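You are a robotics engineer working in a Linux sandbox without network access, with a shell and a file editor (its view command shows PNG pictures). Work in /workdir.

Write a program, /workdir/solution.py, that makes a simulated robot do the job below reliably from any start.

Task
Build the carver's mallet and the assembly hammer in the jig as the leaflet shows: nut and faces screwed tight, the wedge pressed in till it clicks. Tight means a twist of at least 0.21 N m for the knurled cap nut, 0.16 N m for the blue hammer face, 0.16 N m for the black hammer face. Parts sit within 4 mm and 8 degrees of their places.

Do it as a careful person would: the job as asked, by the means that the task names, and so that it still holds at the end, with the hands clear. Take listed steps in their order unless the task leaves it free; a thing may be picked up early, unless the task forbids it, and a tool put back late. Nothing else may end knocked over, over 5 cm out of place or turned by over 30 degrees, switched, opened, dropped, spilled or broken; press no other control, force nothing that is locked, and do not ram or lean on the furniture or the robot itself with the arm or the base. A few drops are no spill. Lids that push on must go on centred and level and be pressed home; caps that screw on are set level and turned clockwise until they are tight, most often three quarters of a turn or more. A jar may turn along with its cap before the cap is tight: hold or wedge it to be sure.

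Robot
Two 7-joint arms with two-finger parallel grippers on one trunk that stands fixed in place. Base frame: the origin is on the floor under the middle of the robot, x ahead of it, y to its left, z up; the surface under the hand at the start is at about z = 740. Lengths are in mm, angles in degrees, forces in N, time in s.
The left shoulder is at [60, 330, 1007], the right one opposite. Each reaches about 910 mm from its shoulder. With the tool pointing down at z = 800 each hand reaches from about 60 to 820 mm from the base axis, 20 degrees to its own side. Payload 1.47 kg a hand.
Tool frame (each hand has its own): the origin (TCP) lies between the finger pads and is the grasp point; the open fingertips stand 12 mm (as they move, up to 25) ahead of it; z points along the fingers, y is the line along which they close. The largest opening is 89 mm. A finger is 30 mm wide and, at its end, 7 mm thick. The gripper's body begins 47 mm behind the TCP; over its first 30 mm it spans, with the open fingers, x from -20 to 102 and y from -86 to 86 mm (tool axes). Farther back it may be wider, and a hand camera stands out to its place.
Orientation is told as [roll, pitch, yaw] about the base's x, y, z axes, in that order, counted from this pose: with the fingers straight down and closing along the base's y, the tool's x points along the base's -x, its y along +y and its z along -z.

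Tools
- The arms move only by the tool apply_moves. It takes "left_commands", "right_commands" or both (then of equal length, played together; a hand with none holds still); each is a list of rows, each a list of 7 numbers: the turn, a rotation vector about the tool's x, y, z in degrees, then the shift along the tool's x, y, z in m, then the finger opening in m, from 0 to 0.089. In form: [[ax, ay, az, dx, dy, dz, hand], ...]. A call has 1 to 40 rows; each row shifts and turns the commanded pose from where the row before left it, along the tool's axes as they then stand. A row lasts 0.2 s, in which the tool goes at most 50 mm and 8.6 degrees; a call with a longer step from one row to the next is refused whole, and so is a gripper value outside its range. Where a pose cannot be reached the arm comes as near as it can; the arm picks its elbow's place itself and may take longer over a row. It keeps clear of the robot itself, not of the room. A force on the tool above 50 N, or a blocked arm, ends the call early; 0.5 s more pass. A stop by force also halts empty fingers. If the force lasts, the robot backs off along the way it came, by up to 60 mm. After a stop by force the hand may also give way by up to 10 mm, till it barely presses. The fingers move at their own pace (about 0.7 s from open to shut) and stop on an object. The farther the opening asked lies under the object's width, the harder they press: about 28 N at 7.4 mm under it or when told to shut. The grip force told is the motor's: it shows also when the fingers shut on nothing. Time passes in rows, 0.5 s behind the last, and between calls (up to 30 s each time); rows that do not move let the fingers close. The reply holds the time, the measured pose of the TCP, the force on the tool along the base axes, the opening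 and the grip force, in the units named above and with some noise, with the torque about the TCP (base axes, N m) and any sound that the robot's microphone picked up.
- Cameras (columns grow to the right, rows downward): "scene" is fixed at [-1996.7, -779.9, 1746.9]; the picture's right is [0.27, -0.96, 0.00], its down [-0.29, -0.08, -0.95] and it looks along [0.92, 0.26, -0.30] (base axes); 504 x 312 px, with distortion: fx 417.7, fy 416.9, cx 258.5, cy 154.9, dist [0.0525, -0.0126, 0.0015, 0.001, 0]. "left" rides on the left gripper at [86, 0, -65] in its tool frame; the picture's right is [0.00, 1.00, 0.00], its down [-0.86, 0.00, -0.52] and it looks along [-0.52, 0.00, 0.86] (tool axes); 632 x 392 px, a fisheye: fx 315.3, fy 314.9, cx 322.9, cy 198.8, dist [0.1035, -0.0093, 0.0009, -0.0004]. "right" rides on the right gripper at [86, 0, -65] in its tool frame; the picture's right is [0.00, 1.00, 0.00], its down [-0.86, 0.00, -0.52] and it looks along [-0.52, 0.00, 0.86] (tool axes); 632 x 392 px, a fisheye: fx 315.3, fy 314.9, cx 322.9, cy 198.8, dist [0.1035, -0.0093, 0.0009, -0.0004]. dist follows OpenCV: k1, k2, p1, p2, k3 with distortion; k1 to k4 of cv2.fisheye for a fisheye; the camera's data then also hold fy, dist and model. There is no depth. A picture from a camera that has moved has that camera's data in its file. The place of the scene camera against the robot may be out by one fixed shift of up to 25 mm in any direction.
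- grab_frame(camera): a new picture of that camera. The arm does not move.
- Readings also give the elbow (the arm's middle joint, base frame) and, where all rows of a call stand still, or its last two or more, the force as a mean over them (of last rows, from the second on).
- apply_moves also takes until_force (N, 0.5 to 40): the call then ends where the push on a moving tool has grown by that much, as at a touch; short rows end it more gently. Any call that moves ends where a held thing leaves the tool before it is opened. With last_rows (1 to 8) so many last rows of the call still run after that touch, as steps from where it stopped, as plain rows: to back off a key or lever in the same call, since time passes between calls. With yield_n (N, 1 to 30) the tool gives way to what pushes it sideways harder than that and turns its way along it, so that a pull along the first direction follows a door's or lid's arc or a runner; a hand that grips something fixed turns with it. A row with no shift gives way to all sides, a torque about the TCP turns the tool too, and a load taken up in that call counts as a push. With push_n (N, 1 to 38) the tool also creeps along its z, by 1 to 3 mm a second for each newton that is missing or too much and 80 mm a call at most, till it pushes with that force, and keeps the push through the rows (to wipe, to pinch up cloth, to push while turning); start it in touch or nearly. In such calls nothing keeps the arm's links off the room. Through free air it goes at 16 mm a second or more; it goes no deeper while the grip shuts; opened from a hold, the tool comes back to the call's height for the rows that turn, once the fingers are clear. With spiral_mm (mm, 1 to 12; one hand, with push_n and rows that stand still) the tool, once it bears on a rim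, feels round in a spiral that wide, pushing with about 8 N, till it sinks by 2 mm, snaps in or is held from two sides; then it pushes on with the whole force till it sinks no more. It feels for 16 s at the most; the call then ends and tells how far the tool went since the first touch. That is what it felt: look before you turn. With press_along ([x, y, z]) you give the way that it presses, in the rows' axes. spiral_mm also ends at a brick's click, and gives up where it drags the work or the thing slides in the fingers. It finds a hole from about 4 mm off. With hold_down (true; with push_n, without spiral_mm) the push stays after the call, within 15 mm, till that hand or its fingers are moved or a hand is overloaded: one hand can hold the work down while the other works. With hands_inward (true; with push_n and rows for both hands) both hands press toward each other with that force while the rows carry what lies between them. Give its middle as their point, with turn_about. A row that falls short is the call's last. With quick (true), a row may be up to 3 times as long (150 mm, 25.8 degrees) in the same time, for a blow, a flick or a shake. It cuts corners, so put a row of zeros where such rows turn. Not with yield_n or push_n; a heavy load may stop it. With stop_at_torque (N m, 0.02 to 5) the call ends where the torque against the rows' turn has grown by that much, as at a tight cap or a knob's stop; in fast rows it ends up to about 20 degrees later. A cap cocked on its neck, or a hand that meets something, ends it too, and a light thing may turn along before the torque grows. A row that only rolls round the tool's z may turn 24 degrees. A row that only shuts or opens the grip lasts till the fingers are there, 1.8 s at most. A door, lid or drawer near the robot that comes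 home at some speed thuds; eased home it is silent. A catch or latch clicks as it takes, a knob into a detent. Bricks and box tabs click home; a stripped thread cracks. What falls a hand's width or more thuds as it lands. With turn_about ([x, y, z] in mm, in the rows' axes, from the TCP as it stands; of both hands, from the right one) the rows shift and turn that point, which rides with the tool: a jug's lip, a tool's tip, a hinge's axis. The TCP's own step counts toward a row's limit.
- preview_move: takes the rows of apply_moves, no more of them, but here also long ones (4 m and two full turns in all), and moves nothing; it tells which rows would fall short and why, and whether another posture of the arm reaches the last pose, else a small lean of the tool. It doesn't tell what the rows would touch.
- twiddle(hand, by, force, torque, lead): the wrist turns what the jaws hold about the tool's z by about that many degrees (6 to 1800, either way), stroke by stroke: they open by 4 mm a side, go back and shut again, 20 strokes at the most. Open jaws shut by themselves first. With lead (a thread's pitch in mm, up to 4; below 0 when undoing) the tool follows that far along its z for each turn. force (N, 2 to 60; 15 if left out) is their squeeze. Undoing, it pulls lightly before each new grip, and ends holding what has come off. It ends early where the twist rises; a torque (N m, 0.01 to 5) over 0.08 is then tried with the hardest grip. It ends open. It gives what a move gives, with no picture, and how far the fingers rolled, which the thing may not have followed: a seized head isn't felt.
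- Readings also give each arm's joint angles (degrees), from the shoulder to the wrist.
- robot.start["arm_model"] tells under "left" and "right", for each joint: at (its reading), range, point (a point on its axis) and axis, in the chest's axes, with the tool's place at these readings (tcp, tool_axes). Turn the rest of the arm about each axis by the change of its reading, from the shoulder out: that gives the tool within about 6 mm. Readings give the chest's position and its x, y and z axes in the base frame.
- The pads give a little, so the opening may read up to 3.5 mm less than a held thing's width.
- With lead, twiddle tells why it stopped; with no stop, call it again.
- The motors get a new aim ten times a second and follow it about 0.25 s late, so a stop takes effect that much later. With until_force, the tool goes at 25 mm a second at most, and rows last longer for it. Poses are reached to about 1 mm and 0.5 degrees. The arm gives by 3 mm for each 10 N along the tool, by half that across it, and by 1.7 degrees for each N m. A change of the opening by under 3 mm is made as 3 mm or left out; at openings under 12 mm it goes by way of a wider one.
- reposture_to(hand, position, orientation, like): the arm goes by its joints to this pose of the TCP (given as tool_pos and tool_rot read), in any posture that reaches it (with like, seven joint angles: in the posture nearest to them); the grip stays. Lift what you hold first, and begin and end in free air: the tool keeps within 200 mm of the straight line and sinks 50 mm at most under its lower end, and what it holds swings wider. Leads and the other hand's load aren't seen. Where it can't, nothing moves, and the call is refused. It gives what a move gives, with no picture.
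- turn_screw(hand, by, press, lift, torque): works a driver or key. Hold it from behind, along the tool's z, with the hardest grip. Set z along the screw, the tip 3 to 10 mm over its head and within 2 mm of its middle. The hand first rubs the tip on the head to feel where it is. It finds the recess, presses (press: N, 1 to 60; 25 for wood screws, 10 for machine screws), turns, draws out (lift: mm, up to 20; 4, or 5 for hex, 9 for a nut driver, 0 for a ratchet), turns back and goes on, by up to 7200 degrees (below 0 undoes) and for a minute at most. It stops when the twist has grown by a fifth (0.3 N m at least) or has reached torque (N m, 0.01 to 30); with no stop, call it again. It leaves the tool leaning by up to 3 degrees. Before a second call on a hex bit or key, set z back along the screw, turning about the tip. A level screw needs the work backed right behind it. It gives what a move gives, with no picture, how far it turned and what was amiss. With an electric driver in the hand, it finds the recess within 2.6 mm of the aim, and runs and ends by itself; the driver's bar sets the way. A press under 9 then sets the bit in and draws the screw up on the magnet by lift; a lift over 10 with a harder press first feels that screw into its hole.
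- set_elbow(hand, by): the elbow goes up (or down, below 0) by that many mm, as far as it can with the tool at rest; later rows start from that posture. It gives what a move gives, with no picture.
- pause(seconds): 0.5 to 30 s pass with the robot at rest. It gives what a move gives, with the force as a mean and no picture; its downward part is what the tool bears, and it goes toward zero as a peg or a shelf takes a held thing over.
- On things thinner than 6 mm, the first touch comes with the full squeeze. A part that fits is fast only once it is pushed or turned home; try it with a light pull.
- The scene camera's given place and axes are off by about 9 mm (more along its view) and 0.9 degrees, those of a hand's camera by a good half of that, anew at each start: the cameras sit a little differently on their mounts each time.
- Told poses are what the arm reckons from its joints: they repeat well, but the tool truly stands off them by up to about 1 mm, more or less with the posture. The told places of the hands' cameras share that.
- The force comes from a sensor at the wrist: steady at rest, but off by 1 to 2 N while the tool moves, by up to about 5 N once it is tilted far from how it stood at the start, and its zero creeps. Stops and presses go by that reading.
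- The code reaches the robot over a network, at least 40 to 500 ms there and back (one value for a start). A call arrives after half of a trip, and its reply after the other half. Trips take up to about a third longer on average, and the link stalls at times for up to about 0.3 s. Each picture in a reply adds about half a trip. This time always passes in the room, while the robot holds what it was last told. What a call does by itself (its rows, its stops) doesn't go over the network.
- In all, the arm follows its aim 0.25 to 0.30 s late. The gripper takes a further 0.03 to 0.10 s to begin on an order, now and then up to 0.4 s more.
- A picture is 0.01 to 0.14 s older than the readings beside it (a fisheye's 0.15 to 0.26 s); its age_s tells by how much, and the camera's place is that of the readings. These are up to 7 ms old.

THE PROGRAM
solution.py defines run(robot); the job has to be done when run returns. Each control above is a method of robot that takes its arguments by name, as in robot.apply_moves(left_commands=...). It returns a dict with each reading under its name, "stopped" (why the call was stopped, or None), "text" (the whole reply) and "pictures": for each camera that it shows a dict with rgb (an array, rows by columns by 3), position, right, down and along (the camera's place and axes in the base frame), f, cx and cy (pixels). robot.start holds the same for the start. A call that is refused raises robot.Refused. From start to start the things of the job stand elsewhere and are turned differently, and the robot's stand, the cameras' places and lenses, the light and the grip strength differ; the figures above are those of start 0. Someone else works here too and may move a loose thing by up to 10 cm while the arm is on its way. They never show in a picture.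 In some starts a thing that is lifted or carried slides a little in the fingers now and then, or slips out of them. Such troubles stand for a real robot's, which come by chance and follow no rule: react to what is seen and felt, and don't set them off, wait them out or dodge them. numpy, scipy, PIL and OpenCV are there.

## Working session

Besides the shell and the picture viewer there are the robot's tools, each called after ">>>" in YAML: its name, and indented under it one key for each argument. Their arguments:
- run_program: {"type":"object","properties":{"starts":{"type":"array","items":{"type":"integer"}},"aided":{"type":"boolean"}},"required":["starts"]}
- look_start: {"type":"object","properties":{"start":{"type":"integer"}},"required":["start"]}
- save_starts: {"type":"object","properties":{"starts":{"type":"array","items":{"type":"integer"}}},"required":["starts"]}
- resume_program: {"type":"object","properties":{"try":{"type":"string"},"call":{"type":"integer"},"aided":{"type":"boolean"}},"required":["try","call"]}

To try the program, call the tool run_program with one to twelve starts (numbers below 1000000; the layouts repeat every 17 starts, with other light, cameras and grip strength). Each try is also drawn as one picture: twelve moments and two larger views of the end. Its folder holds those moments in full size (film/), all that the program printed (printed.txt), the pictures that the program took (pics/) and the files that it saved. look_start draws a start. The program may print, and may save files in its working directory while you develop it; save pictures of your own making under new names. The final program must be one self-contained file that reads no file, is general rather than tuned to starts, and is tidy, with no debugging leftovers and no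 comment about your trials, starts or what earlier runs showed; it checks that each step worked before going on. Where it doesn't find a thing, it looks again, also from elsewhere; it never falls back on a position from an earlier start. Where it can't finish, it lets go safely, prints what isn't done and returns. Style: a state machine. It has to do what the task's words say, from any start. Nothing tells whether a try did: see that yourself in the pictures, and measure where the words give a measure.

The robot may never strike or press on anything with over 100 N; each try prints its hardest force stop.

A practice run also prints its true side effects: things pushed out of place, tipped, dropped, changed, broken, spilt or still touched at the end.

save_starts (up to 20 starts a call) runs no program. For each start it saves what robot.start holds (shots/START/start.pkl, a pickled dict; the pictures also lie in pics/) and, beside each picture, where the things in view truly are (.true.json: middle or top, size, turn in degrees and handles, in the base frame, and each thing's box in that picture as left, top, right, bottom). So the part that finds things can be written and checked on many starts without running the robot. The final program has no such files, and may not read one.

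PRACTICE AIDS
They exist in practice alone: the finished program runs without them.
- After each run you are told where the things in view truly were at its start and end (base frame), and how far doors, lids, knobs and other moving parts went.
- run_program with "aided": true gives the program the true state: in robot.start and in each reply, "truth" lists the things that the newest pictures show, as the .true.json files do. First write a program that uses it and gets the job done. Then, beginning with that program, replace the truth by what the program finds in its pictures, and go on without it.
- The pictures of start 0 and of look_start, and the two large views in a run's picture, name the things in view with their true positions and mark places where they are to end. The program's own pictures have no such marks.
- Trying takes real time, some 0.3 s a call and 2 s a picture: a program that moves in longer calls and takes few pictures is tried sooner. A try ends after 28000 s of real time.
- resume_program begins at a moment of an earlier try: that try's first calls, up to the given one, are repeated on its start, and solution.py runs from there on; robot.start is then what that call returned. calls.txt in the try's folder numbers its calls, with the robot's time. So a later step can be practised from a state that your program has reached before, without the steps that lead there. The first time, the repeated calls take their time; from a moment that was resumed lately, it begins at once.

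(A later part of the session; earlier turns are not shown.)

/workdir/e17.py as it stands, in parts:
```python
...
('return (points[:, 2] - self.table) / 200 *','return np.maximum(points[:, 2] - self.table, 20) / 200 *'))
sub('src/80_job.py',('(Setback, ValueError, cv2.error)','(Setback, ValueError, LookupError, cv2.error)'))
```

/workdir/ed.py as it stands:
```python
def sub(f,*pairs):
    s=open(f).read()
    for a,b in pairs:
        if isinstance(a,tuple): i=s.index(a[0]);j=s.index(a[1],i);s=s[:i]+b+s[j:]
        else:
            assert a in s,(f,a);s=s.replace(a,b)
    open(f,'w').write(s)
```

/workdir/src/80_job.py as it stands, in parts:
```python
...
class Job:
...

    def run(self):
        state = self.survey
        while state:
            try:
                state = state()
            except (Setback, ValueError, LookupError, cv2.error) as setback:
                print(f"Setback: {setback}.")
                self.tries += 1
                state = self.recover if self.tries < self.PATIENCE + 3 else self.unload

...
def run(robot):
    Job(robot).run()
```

>>> run_program:
  starts: [134,135,136,137,138,139,140,141,142,143]
  aided: true

```text
start 134: the program ran to its end; ended at 509 s after 247 calls; force stops 0; side effects: none; picture: runs/034_start134/film.png
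truly, at the start (base frame, mm): round mallet handle middle [535.0, 174.0, 770.0], turned -93.0 degrees; brass cone middle [712.0, 318.0, 747.0], turned 144.0 degrees; brown head ring middle [616.0, 366.0, 746.0], turned 108.0 degrees; cream head ring middle [705.0, 219.0, 749.0], turned 31.0 degrees; red head ring middle [601.0, 279.0, 745.0], turned -17.0 degrees; yellow head ring middle [699.0, 60.0, 749.0], turned 138.0 degrees; black head ring middle [514.0, 277.0, 745.0], turned 116.0 degrees; orange head ring middle [403.0, 293.0, 748.0], turned 132.0 degrees; brass disc middle [363.0, 147.0, 744.0], turned -28.0 degrees; oval hammer handle middle [554.0, -200.0, 767.0], turned -83.0 degrees; oval steel collar middle [389.0, 63.0, 746.0], turned -98.0 degrees; banded hammer head middle [517.0, -340.0, 762.0], turned 8.0 degrees; knurled cap nut middle [422.0, -67.0, 750.0], turned 135.0 degrees; red wedge middle [340.0, -281.0, 747.0], turned 64.0 degrees; blue hammer face middle [736.0, -260.0, 752.0], turned -179.0 degrees; black hammer face middle [595.0, -302.0, 752.0], turned -115.0 degrees
truly, at the end (base frame, mm): round mallet handle middle [620.0, 70.0, 869.0], turned 153.0 degrees; brass cone middle [712.0, 318.0, 747.0], turned 144.0 degrees; brown head ring middle [616.0, 366.0, 746.0], turned 108.0 degrees; cream head ring middle [705.0, 219.0, 749.0], turned 31.0 degrees; red head ring middle [601.0, 279.0, 745.0], turned -17.0 degrees; yellow head ring middle [699.0, 60.0, 749.0], turned 138.0 degrees; black head ring middle [514.0, 277.0, 745.0], turned 116.0 degrees; orange head ring middle [403.0, 293.0, 748.0], turned 132.0 degrees; brass disc middle [363.0, 147.0, 744.0], turned -28.0 degrees; oval hammer handle middle [554.0, -200.0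, 767.0], turned -83.0 degrees; oval steel collar middle [389.0, 63.0, 746.0], turned -98.0 degrees; banded hammer head middle [517.0, -340.0, 762.0], turned 8.0 degrees; knurled cap nut middle [620.0, 70.0, 986.0], turned -151.0 degrees; red wedge middle [340.0, -281.0, 747.0], turned 64.0 degrees; blue hammer face middle [736.0, -260.0, 752.0], turned -179.0 degrees; black hammer face middle [595.0, -302.0, 752.0], turned -115.0 degrees
Setback: the cap nut is not in the fingers.
Both tools are built.

start 135: the program ran to its end; ended at 874 s after 426 calls; force stops 0; side effects: none; picture: runs/034_start135/film.png
truly, at the start (base frame, mm): round mallet handle middle [444.0, 178.0, 770.0], turned -80.0 degrees; brass cone middle [529.0, 346.0, 747.0], turned 35.0 degrees; brown head ring middle [502.0, 447.0, 746.0], turned -46.0 degrees; cream head ring middle [595.0, 260.0, 749.0], turned -96.0 degrees; red head ring middle [387.0, 372.0, 745.0], turned 11.0 degrees; yellow head ring middle [308.0, 387.0, 749.0], turned 93.0 degrees; black head ring middle [358.0, 478.0, 745.0], turned 152.0 degrees; orange head ring middle [378.0, 265.0, 748.0], turned -97.0 degrees; brass disc middle [335.0, 3.0, 744.0], turned -98.0 degrees; oval hammer handle middle [455.0, -194.0, 767.0], turned -88.0 degrees; oval steel collar middle [361.0, -83.0, 746.0], turned -38.0 degrees; banded hammer head middle [484.0, -308.0, 762.0], turned 31.0 degrees; knurled cap nut middle [640.0, 183.0, 750.0], turned -178.0 degrees; red wedge middle [651.0, -401.0, 747.0], turned 121.0 degrees; blue hammer face middle [485.0, -426.0, 752.0], turned 89.0 degrees; black hammer face middle [583.0, -318.0, 752.0], turned -115.0 degrees
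truly, at the end (base frame, mm): round mallet handle middle [444.0, 178.0, 770.0], turned -80.0 degrees; brass cone middle [529.0, 346.0, 747.0], turned 35.0 degrees; brown head ring middle [502.0, 447.0, 746.0], turned -46.0 degrees; cream head ring middle [595.0, 260.0, 749.0], turned -96.0 degrees; red head ring middle [387.0, 372.0, 745.0], turned 11.0 degrees; yellow head ring middle [308.0, 387.0, 749.0], turned 93.0 degrees; black head ring middle [358.0, 478.0, 745.0], turned 152.0 degrees; orange head ring middle [378.0, 265.0, 748.0], turned -97.0 degrees; brass disc middle [335.0, 3.0, 744.0], turned -98.0 degrees; oval hammer handle middle [475.0, -70.0, 870.0], turned -88.0 degrees; oval steel collar middle [475.0, -71.0, 938.0], turned 90.0 degrees; banded hammer head middle [474.0, -70.0, 966.0], turned 13.0 degrees; knurled cap nut middle [640.0, 183.0, 750.0], turned -178.0 degrees; red wedge middle [475.0, -70.0, 986.0], turned 91.0 degrees; blue hammer face middle [474.0, -127.0, 966.0], turned -180.0 degrees; black hammer face middle [474.0, -14.0, 966.0], turned 0.0 degrees
Setback: the left arm was stopped on its way: stopped (left hand): the held thing left the tool; the commanded pose is now the measured one.
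Setback: the right arm was stopped on its way: stopped in row 1 (right hand): the held thing left the tool; the commanded pose is now the measured one.

start 136: the program ran to its end; ended at 771 s after 351 calls; force stops 0; side effects: none; picture: runs/034_start136/film.png
truly, at the start (base frame, mm): round mallet handle middle [575.0, 132.0, 770.0], turned -84.0 degrees; brass cone middle [655.0, 281.0, 747.0], turned -17.0 degrees; brown head ring middle [472.0, 303.0, 746.0], turned 63.0 degrees; cream head ring middle [747.0, 55.0, 749.0], turned -97.0 degrees; red head ring middle [555.0, 351.0, 745.0], turned -122.0 degrees; yellow head ring middle [818.0, -15.0, 749.0], turned -93.0 degrees; black head ring middle [560.0, 265.0, 745.0], turned -100.0 degrees; orange head ring middle [455.0, -34.0, 748.0], turned -78.0 degrees; brass disc middle [422.0, 165.0, 744.0], turned -103.0 degrees; oval hammer handle middle [607.0, -241.0, 767.0], turned -93.0 degrees; oval steel collar middle [459.0, -139.0, 746.0], turned -64.0 degrees; banded hammer head middle [590.0, -367.0, 762.0], turned 3.0 degrees; knurled cap nut middle [439.0, -232.0, 750.0], turned -155.0 degrees; red wedge middle [679.0, -450.0, 747.0], turned -144.0 degrees; blue hammer face middle [804.0, -273.0, 752.0], turned -109.0 degrees; black hammer face middle [673.0, -358.0, 752.0], turned -87.0 degrees
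truly, at the end (base frame, mm): round mallet handle middle [575.0, 132.0, 770.0], turned -84.0 degrees; brass cone middle [655.0, 281.0, 747.0], turned -17.0 degrees; brown head ring middle [472.0, 303.0, 746.0], turned 63.0 degrees; cream head ring middle [747.0, 55.0, 749.0], turned -97.0 degrees; red head ring middle [555.0, 351.0, 745.0], turned -122.0 degrees; yellow head ring middle [818.0, -15.0, 749.0], turned -93.0 degrees; black head ring middle [560.0, 265.0, 745.0], turned -100.0 degrees; orange head ring middle [455.0, -34.0, 748.0], turned -78.0 degrees; brass disc middle [422.0, 165.0, 744.0], turned -103.0 degrees; oval hammer handle middle [575.0, -120.0, 870.0], turned -90.0 degrees; oval steel collar middle [576.0, -120.0, 938.0], turned 89.0 degrees; banded hammer head middle [575.0, -120.0, 966.0], turned 46.0 degrees; knurled cap nut middle [439.0, -232.0, 750.0], turned -155.0 degrees; red wedge middle [575.0, -120.0, 986.0], turned 91.0 degrees; blue hammer face middle [576.0, -177.0, 966.0], turned -179.0 degrees; black hammer face middle [574.0, -64.0, 966.0], turned -179.0 degrees
Both tools are built.

start 137: the program ran to its end; ended at 746 s after 383 calls; force stops 0; side effects: none; picture: runs/034_start137/film.png
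truly, at the start (base frame, mm): round mallet handle middle [488.0, 25.0, 770.0], turned -94.0 degrees; brass cone middle [356.0, 304.0, 747.0], turned -122.0 degrees; brown head ring middle [353.0, 229.0, 746.0], turned 8.0 degrees; cream head ring middle [671.0, 96.0, 749.0], turned 150.0 degrees; red head ring middle [317.0, -2.0, 745.0], turned -108.0 degrees; yellow head ring middle [715.0, -85.0, 749.0], turned -133.0 degrees; black head ring middle [475.0, 227.0, 745.0], turned -149.0 degrees; orange head ring middle [423.0, 124.0, 748.0], turned -62.0 degrees; brass disc middle [533.0, 105.0, 744.0], turned -72.0 degrees; oval hammer handle middle [526.0, -362.0, 767.0], turned -90.0 degrees; oval steel collar middle [354.0, -302.0, 746.0], turned 69.0 degrees; banded hammer head middle [466.0, -465.0, 762.0], turned 26.0 degrees; knurled cap nut middle [345.0, 149.0, 750.0], turned 120.0 degrees; red wedge middle [373.0, -129.0, 747.0], turned -11.0 degrees; blue hammer face middle [557.0, -598.0, 752.0], turned -174.0 degrees; black hammer face middle [623.0, -443.0, 752.0], turned -62.0 degrees
truly, at the end (base frame, mm): round mallet handle middle [488.0, 25.0, 770.0], turned -94.0 degrees; brass cone middle [356.0, 304.0, 747.0], turned -122.0 degrees; brown head ring middle [353.0, 229.0, 746.0], turned 8.0 degrees; cream head ring middle [671.0, 96.0, 749.0], turned 150.0 degrees; red head ring middle [317.0, -2.0, 745.0], turned -108.0 degrees; yellow head ring middle [715.0, -85.0, 749.0], turned -133.0 degrees; black head ring middle [475.0, 227.0, 745.0], turned -149.0 degrees; orange head ring middle [423.0, 124.0, 748.0], turned -62.0 degrees; brass disc middle [533.0, 105.0, 744.0], turned -72.0 degrees; oval hammer handle middle [475.0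, -220.0, 870.0], turned 89.0 degrees; banded hammer head middle [475.0, -220.0, 966.0], turned -3.0 degrees; knurled cap nut middle [345.0, 149.0, 750.0], turned 120.0 degrees; red wedge middle [475.0, -220.0, 986.0], turned -89.0 degrees; blue hammer face middle [476.0, -277.0, 966.0], turned -179.0 degrees; black hammer face middle [474.0, -164.0, 966.0], turned -179.0 degrees; slotted block middle [370.0, -450.0, 752.0], turned -90.0 degrees
Setback: the collar is not in the fingers.
Both tools are built.

start 138: the program ran to its end; ended at 568 s after 291 calls; force stops 0; side effects: none; picture: runs/034_start138/film.png
truly, at the start (base frame, mm): round mallet handle middle [589.0, 70.0, 770.0], turned -91.0 degrees; brass cone middle [426.0, 125.0, 747.0], turned -73.0 degrees; brown head ring middle [648.0, 256.0, 746.0], turned 54.0 degrees; cream head ring middle [643.0, 147.0, 749.0], turned 114.0 degrees; red head ring middle [435.0, 244.0, 745.0], turned 136.0 degrees; yellow head ring middle [823.0, -40.0, 749.0], turned -145.0 degrees; black head ring middle [473.0, 340.0, 745.0], turned -93.0 degrees; orange head ring middle [543.0, 249.0, 748.0], turned -167.0 degrees; brass disc middle [429.0, -30.0, 744.0], turned 125.0 degrees; oval hammer handle middle [516.0, -275.0, 767.0], turned -86.0 degrees; oval steel collar middle [424.0, -179.0, 746.0], turned 129.0 degrees; banded hammer head middle [563.0, -422.0, 762.0], turned 42.0 degrees; knurled cap nut middle [794.0, -118.0, 750.0], turned -165.0 degrees; red wedge middle [672.0, -518.0, 747.0], turned -109.0 degrees; blue hammer face middle [869.0, -235.0, 752.0], turned -49.0 degrees; black hammer face middle [676.0, -291.0, 752.0], turned -94.0 degrees
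truly, at the end (base frame, mm): round mallet handle middle [670.0, -30.0, 869.0], turned -76.0 degrees; brass cone middle [426.0, 125.0, 747.0], turned -73.0 degrees; brown head ring middle [648.0, 256.0, 746.0], turned 54.0 degrees; cream head ring middle [643.0, 147.0, 749.0], turned 114.0 degrees; red head ring middle [435.0, 244.0, 745.0], turned 136.0 degrees; yellow head ring middle [823.0, -40.0, 749.0], turned -145.0 degrees; black head ring middle [473.0, 340.0, 745.0], turned -93.0 degrees; orange head ring middle [543.0, 249.0, 748.0], turned -167.0 degrees; brass disc middle [429.0, -30.0, 744.0], turned 125.0 degrees; oval hammer handle middle [516.0, -275.0, 767.0], turned -86.0 degrees; oval steel collar middle [424.0, -179.0, 746.0], turned 129.0 degrees; banded hammer head middle [563.0, -422.0, 762.0], turned 42.0 degrees; knurled cap nut middle [670.0, -30.0, 986.0], turned 177.0 degrees; red wedge middle [672.0, -518.0, 747.0], turned -109.0 degrees; blue hammer face middle [869.0, -235.0, 752.0], turned -49.0 degrees; black hammer face middle [676.0, -291.0, 752.0], turned -94.0 degrees
Setback: the thread of the cap nut has not caught.
Both tools are built.

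start 139: the program ran to its end; ended at 634 s after 347 calls; force stops 0; side effects: none; picture: runs/034_start139/film.png
truly, at the start (base frame, mm): round mallet handle middle [528.0, 186.0, 770.0], turned -85.0 degrees; brass cone middle [463.0, 471.0, 747.0], turned -102.0 degrees; brown head ring middle [636.0, 318.0, 746.0], turned -3.0 degrees; cream head ring middle [740.0, 354.0, 749.0], turned 68.0 degrees; red head ring middle [687.0, 490.0, 745.0], turned -147.0 degrees; yellow head ring middle [552.0, 376.0, 749.0], turned -16.0 degrees; black head ring middle [711.0, 186.0, 745.0], turned -80.0 degrees; orange head ring middle [477.0, 289.0, 748.0], turned -73.0 degrees; brass disc middle [402.0, 86.0, 744.0], turned -17.0 degrees; oval hammer handle middle [625.0, -182.0, 767.0], turned -103.0 degrees; oval steel collar middle [471.0, 72.0, 746.0], turned -121.0 degrees; banded hammer head middle [565.0, -338.0, 762.0], turned 21.0 degrees; knurled cap nut middle [438.0, -72.0, 750.0], turned -59.0 degrees; red wedge middle [462.0, -206.0, 747.0], turned -14.0 degrees; blue hammer face middle [815.0, -129.0, 752.0], turned 21.0 degrees; black hammer face middle [793.0, -213.0, 752.0], turned -121.0 degrees
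truly, at the end (base frame, mm): round mallet handle middle [528.0, 186.0, 770.0], turned -85.0 degrees; brass cone middle [463.0, 471.0, 747.0], turned -102.0 degrees; brown head ring middle [636.0, 318.0, 746.0], turned -3.0 degrees; cream head ring middle [740.0, 354.0, 749.0], turned 68.0 degrees; red head ring middle [687.0, 490.0, 745.0], turned -147.0 degrees; yellow head ring middle [552.0, 376.0, 749.0], turned -16.0 degrees; black head ring middle [711.0, 186.0, 745.0], turned -80.0 degrees; orange head ring middle [477.0, 289.0, 748.0], turned -73.0 degrees; brass disc middle [402.0, 86.0, 744.0], turned -17.0 degrees; oval hammer handle middle [575.0, -70.0, 870.0], turned -88.0 degrees; oval steel collar middle [576.0, -70.0, 938.0], turned -90.0 degrees; banded hammer head middle [576.0, -70.0, 966.0], turned 178.0 degrees; knurled cap nut middle [438.0, -72.0, 750.0], turned -59.0 degrees; red wedge middle [576.0, -70.0, 986.0], turned 91.0 degrees; blue hammer face middle [576.0, -126.0, 966.0], turned -180.0 degrees; black hammer face middle [575.0, -13.0, 966.0], turned -180.0 degrees
Both tools are built.

start 140: the program ran to its end; ended at 781 s after 408 calls; force stops 0; side effects: none; picture: runs/034_start140/film.png
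truly, at the start (base frame, mm): round mallet handle middle [523.0, 180.0, 770.0], turned -91.0 degrees; brass cone middle [463.0, 363.0, 747.0], turned -113.0 degrees; brown head ring middle [362.0, 159.0, 746.0], turned 15.0 degrees; cream head ring middle [559.0, 506.0, 749.0], turned -112.0 degrees; red head ring middle [688.0, 197.0, 745.0], turned 68.0 degrees; yellow head ring middle [574.0, 289.0, 749.0], turned 59.0 degrees; black head ring middle [736.0, -8.0, 745.0], turned -11.0 degrees; orange head ring middle [347.0, 281.0, 748.0], turned -4.0 degrees; brass disc middle [372.0, 11.0, 744.0], turned -16.0 degrees; oval hammer handle middle [552.0, -185.0, 767.0], turned -81.0 degrees; oval steel collar middle [388.0, -87.0, 746.0], turned -135.0 degrees; banded hammer head middle [521.0, -367.0, 762.0], turned 12.0 degrees; knurled cap nut middle [421.0, 75.0, 750.0], turned 94.0 degrees; red wedge middle [717.0, -117.0, 747.0], turned 115.0 degrees; blue hammer face middle [424.0, -398.0, 752.0], turned -132.0 degrees; black hammer face middle [743.0, -282.0, 752.0], turned -128.0 degrees
truly, at the end (base frame, mm): round mallet handle middle [523.0, 180.0, 770.0], turned -91.0 degrees; brass cone middle [463.0, 363.0, 747.0], turned -113.0 degrees; brown head ring middle [362.0, 159.0, 746.0], turned 15.0 degrees; cream head ring middle [559.0, 506.0, 749.0], turned -112.0 degrees; red head ring middle [688.0, 197.0, 745.0], turned 68.0 degrees; yellow head ring middle [574.0, 289.0, 749.0], turned 59.0 degrees; black head ring middle [736.0, -8.0, 745.0], turned -11.0 degrees; orange head ring middle [347.0, 281.0, 748.0], turned -4.0 degrees; brass disc middle [372.0, 11.0, 744.0], turned -16.0 degrees; oval hammer handle middle [525.0, -71.0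, 870.0], turned -87.0 degrees; banded hammer head middle [524.0, -71.0, 966.0], turned 108.0 degrees; knurled cap nut middle [421.0, 75.0, 750.0], turned 94.0 degrees; red wedge middle [525.0, -71.0, 986.0], turned 91.0 degrees; blue hammer face middle [525.0, -127.0, 966.0], turned 0.0 degrees; black hammer face middle [524.0, -14.0, 966.0], turned -180.0 degrees; slotted block middle [420.0, -300.0, 752.0], turned -90.0 degrees
Setback: the thread of the black face has not caught.
Both tools are built.

start 141: the program ran to its end; ended at 814 s after 436 calls; force stops 0; side effects: none; picture: runs/034_start141/film.png
truly, at the start (base frame, mm): round mallet handle middle [481.0, 111.0, 770.0], turned -80.0 degrees; brass cone middle [397.0, 439.0, 747.0], turned 175.0 degrees; brown head ring middle [578.0, 392.0, 746.0], turned -138.0 degrees; cream head ring middle [680.0, 358.0, 749.0], turned -54.0 degrees; red head ring middle [353.0, 305.0, 745.0], turned -33.0 degrees; yellow head ring middle [505.0, 216.0, 749.0], turned -103.0 degrees; black head ring middle [526.0, 312.0, 745.0], turned -3.0 degrees; orange head ring middle [443.0, 350.0, 748.0], turned 8.0 degrees; brass disc middle [658.0, 125.0, 744.0], turned 78.0 degrees; oval hammer handle middle [648.0, -236.0, 767.0], turned -92.0 degrees; oval steel collar middle [793.0, -58.0, 746.0], turned -50.0 degrees; banded hammer head middle [504.0, -374.0, 762.0], turned 42.0 degrees; knurled cap nut middle [368.0, 227.0, 750.0], turned -74.0 degrees; red wedge middle [619.0, -403.0, 747.0], turned 145.0 degrees; blue hammer face middle [697.0, -412.0, 752.0], turned 127.0 degrees; black hammer face middle [585.0, -322.0, 752.0], turned -91.0 degrees
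truly, at the end (base frame, mm): round mallet handle middle [481.0, 111.0, 770.0], turned -80.0 degrees; brass cone middle [397.0, 439.0, 747.0], turned 175.0 degrees; brown head ring middle [578.0, 392.0, 746.0], turned -138.0 degrees; cream head ring middle [680.0, 358.0, 749.0], turned -54.0 degrees; yellow head ring middle [505.0, 216.0, 749.0], turned -103.0 degrees; black head ring middle [526.0, 312.0, 745.0], turned -3.0 degrees; orange head ring middle [443.0, 350.0, 748.0], turned 8.0 degrees; brass disc middle [658.0, 125.0, 744.0], turned 78.0 degrees; oval hammer handle middle [525.0, -120.0, 870.0], turned -90.0 degrees; oval steel collar middle [525.0, -119.0, 938.0], turned -92.0 degrees; banded hammer head middle [525.0, -120.0, 966.0], turned 58.0 degrees; red wedge middle [525.0, -120.0, 986.0], turned 88.0 degrees; blue hammer face middle [525.0, -177.0, 966.0], turned -180.0 degrees; black hammer face middle [524.0, -64.0, 966.0], turned -180.0 degrees; hammer rest middle [640.0, -236.0, 753.0], turned -92.0 degrees; slotted block middle [420.0, -350.0, 752.0], turned -90.0 degrees
Setback: the thread of the blue face has not caught.

start 142: the program ran to its end; ended at 718 s after 375 calls; force stops 0; side effects: none; picture: runs/034_start142/film.png
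truly, at the start (base frame, mm): round mallet handle middle [527.0, 228.0, 770.0], turned -88.0 degrees; brass cone middle [546.0, 299.0, 747.0], turned -17.0 degrees; brown head ring middle [582.0, 419.0, 746.0], turned 160.0 degrees; cream head ring middle [428.0, 408.0, 749.0], turned 2.0 degrees; red head ring middle [427.0, 320.0, 745.0], turned 176.0 degrees; yellow head ring middle [711.0, 87.0, 749.0], turned -3.0 degrees; black head ring middle [741.0, 185.0, 745.0], turned -27.0 degrees; orange head ring middle [672.0, 440.0, 748.0], turned -168.0 degrees; brass disc middle [365.0, 128.0, 744.0], turned -8.0 degrees; oval hammer handle middle [586.0, -147.0, 767.0], turned -93.0 degrees; oval steel collar middle [406.0, -82.0, 746.0], turned 33.0 degrees; banded hammer head middle [531.0, -279.0, 762.0], turned 43.0 degrees; knurled cap nut middle [417.0, 50.0, 750.0], turned -44.0 degrees; red wedge middle [430.0, -151.0, 747.0], turned -97.0 degrees; blue hammer face middle [604.0, -412.0, 752.0], turned 86.0 degrees; black hammer face middle [650.0, -267.0, 752.0], turned -114.0 degrees
truly, at the end (base frame, mm): round mallet handle middle [527.0, 228.0, 770.0], turned -88.0 degrees; brass cone middle [546.0, 299.0, 747.0], turned -17.0 degrees; brown head ring middle [582.0, 419.0, 746.0], turned 160.0 degrees; cream head ring middle [428.0, 408.0, 749.0], turned 2.0 degrees; red head ring middle [427.0, 320.0, 745.0], turned 176.0 degrees; yellow head ring middle [711.0, 87.0, 749.0], turned -3.0 degrees; black head ring middle [741.0, 185.0, 745.0], turned -27.0 degrees; orange head ring middle [672.0, 440.0, 748.0], turned -168.0 degrees; brass disc middle [365.0, 128.0, 744.0], turned -8.0 degrees; oval hammer handle middle [525.0, -20.0,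 870.0], turned -90.0 degrees; banded hammer head middle [525.0, -20.0, 966.0], turned -173.0 degrees; knurled cap nut middle [417.0, 50.0, 750.0], turned -44.0 degrees; red wedge middle [525.0, -20.0, 986.0], turned 86.0 degrees; blue hammer face middle [526.0, -76.0, 966.0], turned -179.0 degrees; black hammer face middle [525.0, 37.0, 966.0], turned -179.0 degrees
Setback: the black face is not in the fingers.
Both tools are built.

start 143: the program ran to its end; ended at 533 s after 254 calls; force stops 0; side effects: none; picture: runs/034_start143/film.png
truly, at the start (base frame, mm): round mallet handle middle [384.0, 129.0, 770.0], turned -87.0 degrees; brass cone middle [332.0, 268.0, 747.0], turned 164.0 degrees; brown head ring middle [364.0, 453.0, 746.0], turned 4.0 degrees; cream head ring middle [672.0, 32.0, 749.0], turned -109.0 degrees; red head ring middle [256.0, 263.0, 745.0], turned -110.0 degrees; yellow head ring middle [620.0, 118.0, 749.0], turned 158.0 degrees; black head ring middle [457.0, 239.0, 745.0], turned -74.0 degrees; orange head ring middle [535.0, 356.0, 748.0], turned -15.0 degrees; brass disc middle [321.0, 46.0, 744.0], turned 77.0 degrees; oval hammer handle middle [433.0, -214.0, 767.0], turned -92.0 degrees; oval steel collar middle [277.0, -276.0, 746.0], turned 22.0 degrees; banded hammer head middle [437.0, -359.0, 762.0], turned 30.0 degrees; knurled cap nut middle [314.0, -40.0, 750.0], turned -115.0 degrees; red wedge middle [358.0, -290.0, 747.0], turned 59.0 degrees; blue hammer face middle [532.0, -470.0, 752.0], turned 96.0 degrees; black hammer face middle [564.0, -280.0, 752.0], turned -90.0 degrees
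truly, at the end (base frame, mm): round mallet handle middle [520.0, 20.0, 869.0], turned 127.0 degrees; brass cone middle [332.0, 268.0, 747.0], turned 164.0 degrees; brown head ring middle [364.0, 453.0, 746.0], turned 4.0 degrees; cream head ring middle [672.0, 32.0, 749.0], turned -109.0 degrees; red head ring middle [256.0, 263.0, 745.0], turned -110.0 degrees; yellow head ring middle [620.0, 118.0, 749.0], turned 158.0 degrees; black head ring middle [457.0, 239.0, 745.0], turned -74.0 degrees; orange head ring middle [535.0, 356.0, 748.0], turned -15.0 degrees; brass disc middle [321.0, 46.0, 744.0], turned 77.0 degrees; oval hammer handle middle [433.0, -214.0, 767.0], turned -92.0 degrees; oval steel collar middle [277.0, -276.0, 746.0], turned 22.0 degrees; banded hammer head middle [437.0, -359.0, 762.0], turned 30.0 degrees; knurled cap nut middle [520.0, 20.0, 986.0], turned 114.0 degrees; red wedge middle [358.0, -290.0, 747.0], turned 59.0 degrees; blue hammer face middle [532.0, -470.0, 752.0], turned 96.0 degrees; black hammer face middle [564.0, -280.0, 752.0], turned -90.0 degrees
Setback: the left arm was stopped on its way: stopped in row 5 (left hand): the held thing left the tool; the commanded pose is now the measured one.
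Both tools are built.
```

```bash
cd /workdir; for d in runs/034_start*; do echo "--- $d"; grep -E "INJECT|caught|spiral|twists|out of reach" $d/log.txt | sed -n '/INJECT/,$p' | sed -E 's/ +/ /g; s/stops so far.*//; s/ M \[[^]]*\] o [0-9.]+ [0-9.]+//; s/the (left|right) tool went since the first touch://; s/stopped in row . \((left|right) hand\)://; s/; the commanded.*//; s/.*spiral_mm.: 7, .push_n.: (....)[0-9]*\} \[[^]]*\]/SPIRAL/; s/# //; s/it sank.*/SANK/; s/(caught at \[[^]]*\]).*/\1/; s/twists .* ([0-9.]+) ?\] to go (-?[0-9]+).*/tw \1 @\2/' | cut -c1-110 | tr '\n' ';'; echo; done
```

```text
--- runs/034_start134
 INJECT [5.31 0.66 0. ]; caught at [-0.31 -0.68 12.18];SPIRAL F [2.5, 1.1, 2.7]  [-1.5, -6.8, -3.1]; caught at [-7.93 1.25 6.86]; tw 0.29 @-61;
--- runs/034_start135
 INJECT [-0.78 4.78 0. ]; caught at [-1.58 -1.15 2.09];SPIRAL F [-0.4, 1.0, -0.5]  [2.7, -6.0, -3.6]  SANK; caught at [-2.07 0.3 -0.2 ]; tw 0.3 @2; INJECT [4.86 0.34 0. ]; caught at [ 1.68 -1.26 2.21];SPIRAL F [-2.2, 1.3, -2.6]  [-1.7, 5.6, -1.9]  SANK; caught at [ 1.04 -0.71 -1.5 ]; tw 0.31 @3;
--- runs/034_start136
 INJECT [-1.33 5.22 0. ]; caught at [-1.18 -1.47 1.88];SPIRAL F [1.0, 1.1, -1.7]  [2.4, -6.0, -3.8]  SANK; caught at [-1.6 0.23 0.1 ]; tw 0.3 @0; INJECT [ 4.65 -1.68 0. ]; caught at [ 1.58 -2.17 -0.89];SPIRAL F [0.2, -9.8, 8.5]  [0.5, 3.0, 0.7]; caught at [-1.17 -0.75 -9.29]; tw 0.26 @5;
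--- runs/034_start137
 INJECT [-4.24 -2.39 0. ]; caught at [-3.16 -0.11 3.42];SPIRAL F [-0.3, 1.3, -0.4]  [-3.7, -5.4, -0.5]  SANK; caught at [-1.8 -0.49 -0.2 ]; tw 0.28 @2; INJECT [ 5.14 -0.99 0. ]; caught at [-0.32 -0.69 -3.83]; tw 0.3 @-131;
--- runs/034_start138
 INJECT [-4.71 1.96 0. ]; caught at [-0.47 -0.49 10.38];SPIRAL F [-1.3, -1.4, 2.1]  [1.5, 5.9, 0.0]; caught at [5.1 3.87 9.9 ]; SETBACK the thread of the cap nut has not caught; caught at [-0.41 0.24 6.49]; tw 0.31 @-12;
--- runs/034_start139
 INJECT [ 4.75 -2.07 0. ]; caught at [-5.4 1.71 -1.17]; tw 0.04 @646; tw 0.28 @-356; INJECT [5.15 0.69 0. ]; caught at [ 1.89 -2.2 1.95];SPIRAL F [-0.6, -0.6, -1.3]  [-0.5, 6.1, -1.7]  SANK; caught at [-0.37 -0.56 -0.8 ]; tw 0.29 @1;
--- runs/034_start140
 INJECT [1.85 4.29 0. ]; caught at [-2.93 -3.07 1.3 ];SPIRAL F [0.1, 5.4, -1.0]  [-5.5, -1.3, -0.5]; caught at [5.92 2.01 0.01]; SETBACK the thread of the black face has not caught; caught at [-2.69 -0.45 -5.42]; tw 0.29 @0; INJECT [ 5.4 -0.02 0. ]; caught at [ 2.61 -1.92 2.47];SPIRAL F [0.3, -1.4, -1.5]  [-3.5, 2.7, 1.0]  SANK; caught at [ 0.34 -0.88 -1.39]; tw 0.25 @0;
--- runs/034_start141
 INJECT [3.98 2.34 0. ]; caught at [-2.63 -3.15 1.7 ];SPIRAL F [0.4, 0.2, -0.9]  [5.8, -5.1, 0.8]  SANK; caught at [-1.67 1.01 -0.5 ]; tw 0.25 @3; INJECT [-4.29 2.36 0. ]; caught at [ 1.91 -1.26 0.69];SPIRAL F [-1.2, -4.2, 0.4]  [-3.6, 1.5, 3.1]; caught at [-1.52 3.61 -0.12]; SETBACK the thread of the blue face has not caught; caught at [ 2.64 -0.04 -4.24]; tw 0.28 @2;
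--- runs/034_start142
 INJECT [0.51 5. 0. ]; caught at [-0.87 -2.56 1.2 ];SPIRAL F [0.3, 0.7, -0.8]  [4.5, -5.0, -3.3]  SANK; caught at [-1.14 0.57 -0.8 ]; tw 0.27 @2; INJECT [5.21 0.73 0. ]; caught at [ 1.23 -1.86 1.68];SPIRAL F [-2.5, 0.1, -1.4]  [-1.7, 6.1, -0.8]  SANK; caught at [-0.29 -0.66 -0.8 ]; tw 0.29 @-0;
--- runs/034_start143
 INJECT [-4.41 1.65 0. ]; caught at [ 0.19 -0.56 10.51];SPIRAL F [-2.7, 0.8, 2.3]  [8.9, 3.2, -3.6]; caught at [ 6.83 -7.33 5.52]; tw 0.31 @-502;
```

```bash
cd /workdir; python3 - <<'E'
from ed import sub
sub('src/80_job.py',('''    def run(self):
        state = self.survey
''','''    def run(self):
        """Steps through the states. Whatever goes wrong in one, the hands are freed before anything else is tried."""
        state = self.survey
'''),('except (Setback, ValueError, LookupError, cv2.error) as setback:','except Exception as setback:'))
E
python3 final.py; cp solution.py final_035.py; sed -n 1,40p solution.py; grep -nE "truth|open\(|pickle|start [0-9]|run [0-9]" solution.py
```

```text
2233 lines; long: [] note []
unused [] attrs []
undefined []
"""Builds the carver's mallet and the assembly hammer in their jig.

Lengths are mm, angles degrees, forces N. A pose is a 4 x 4 matrix.
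"""
import itertools
import re
from collections import Counter
from dataclasses import dataclass, replace
from functools import cache, cached_property, reduce

import cv2
import numpy as np
from scipy.ndimage import binary_fill_holes, distance_transform_edt
from scipy.sparse.csgraph import shortest_path
from scipy.spatial import ConvexHull
from scipy.spatial.distance import cdist
from scipy.spatial.transform import Rotation

HANDS = ("left", "right")
X, Y, Z = np.eye(3)
CORNERS = np.array(list(itertools.product((-1, 1), repeat=3)))


# ---------------------------------------------------------------- geometry

def shift(x=0.0, y=0.0, z=0.0):
    pose = np.eye(4)
    pose[:3, 3] = x, y, z
    return pose


def turn(axis, angle=1.0):
    pose = np.eye(4)
    pose[:3, :3] = cv2.Rodrigues(np.radians(angle) * np.asarray(axis, float))[0]
    return pose


def nudge(step):
    """The pose of three shifts and a rotation vector."""
    pose = turn(step[3:6])
```

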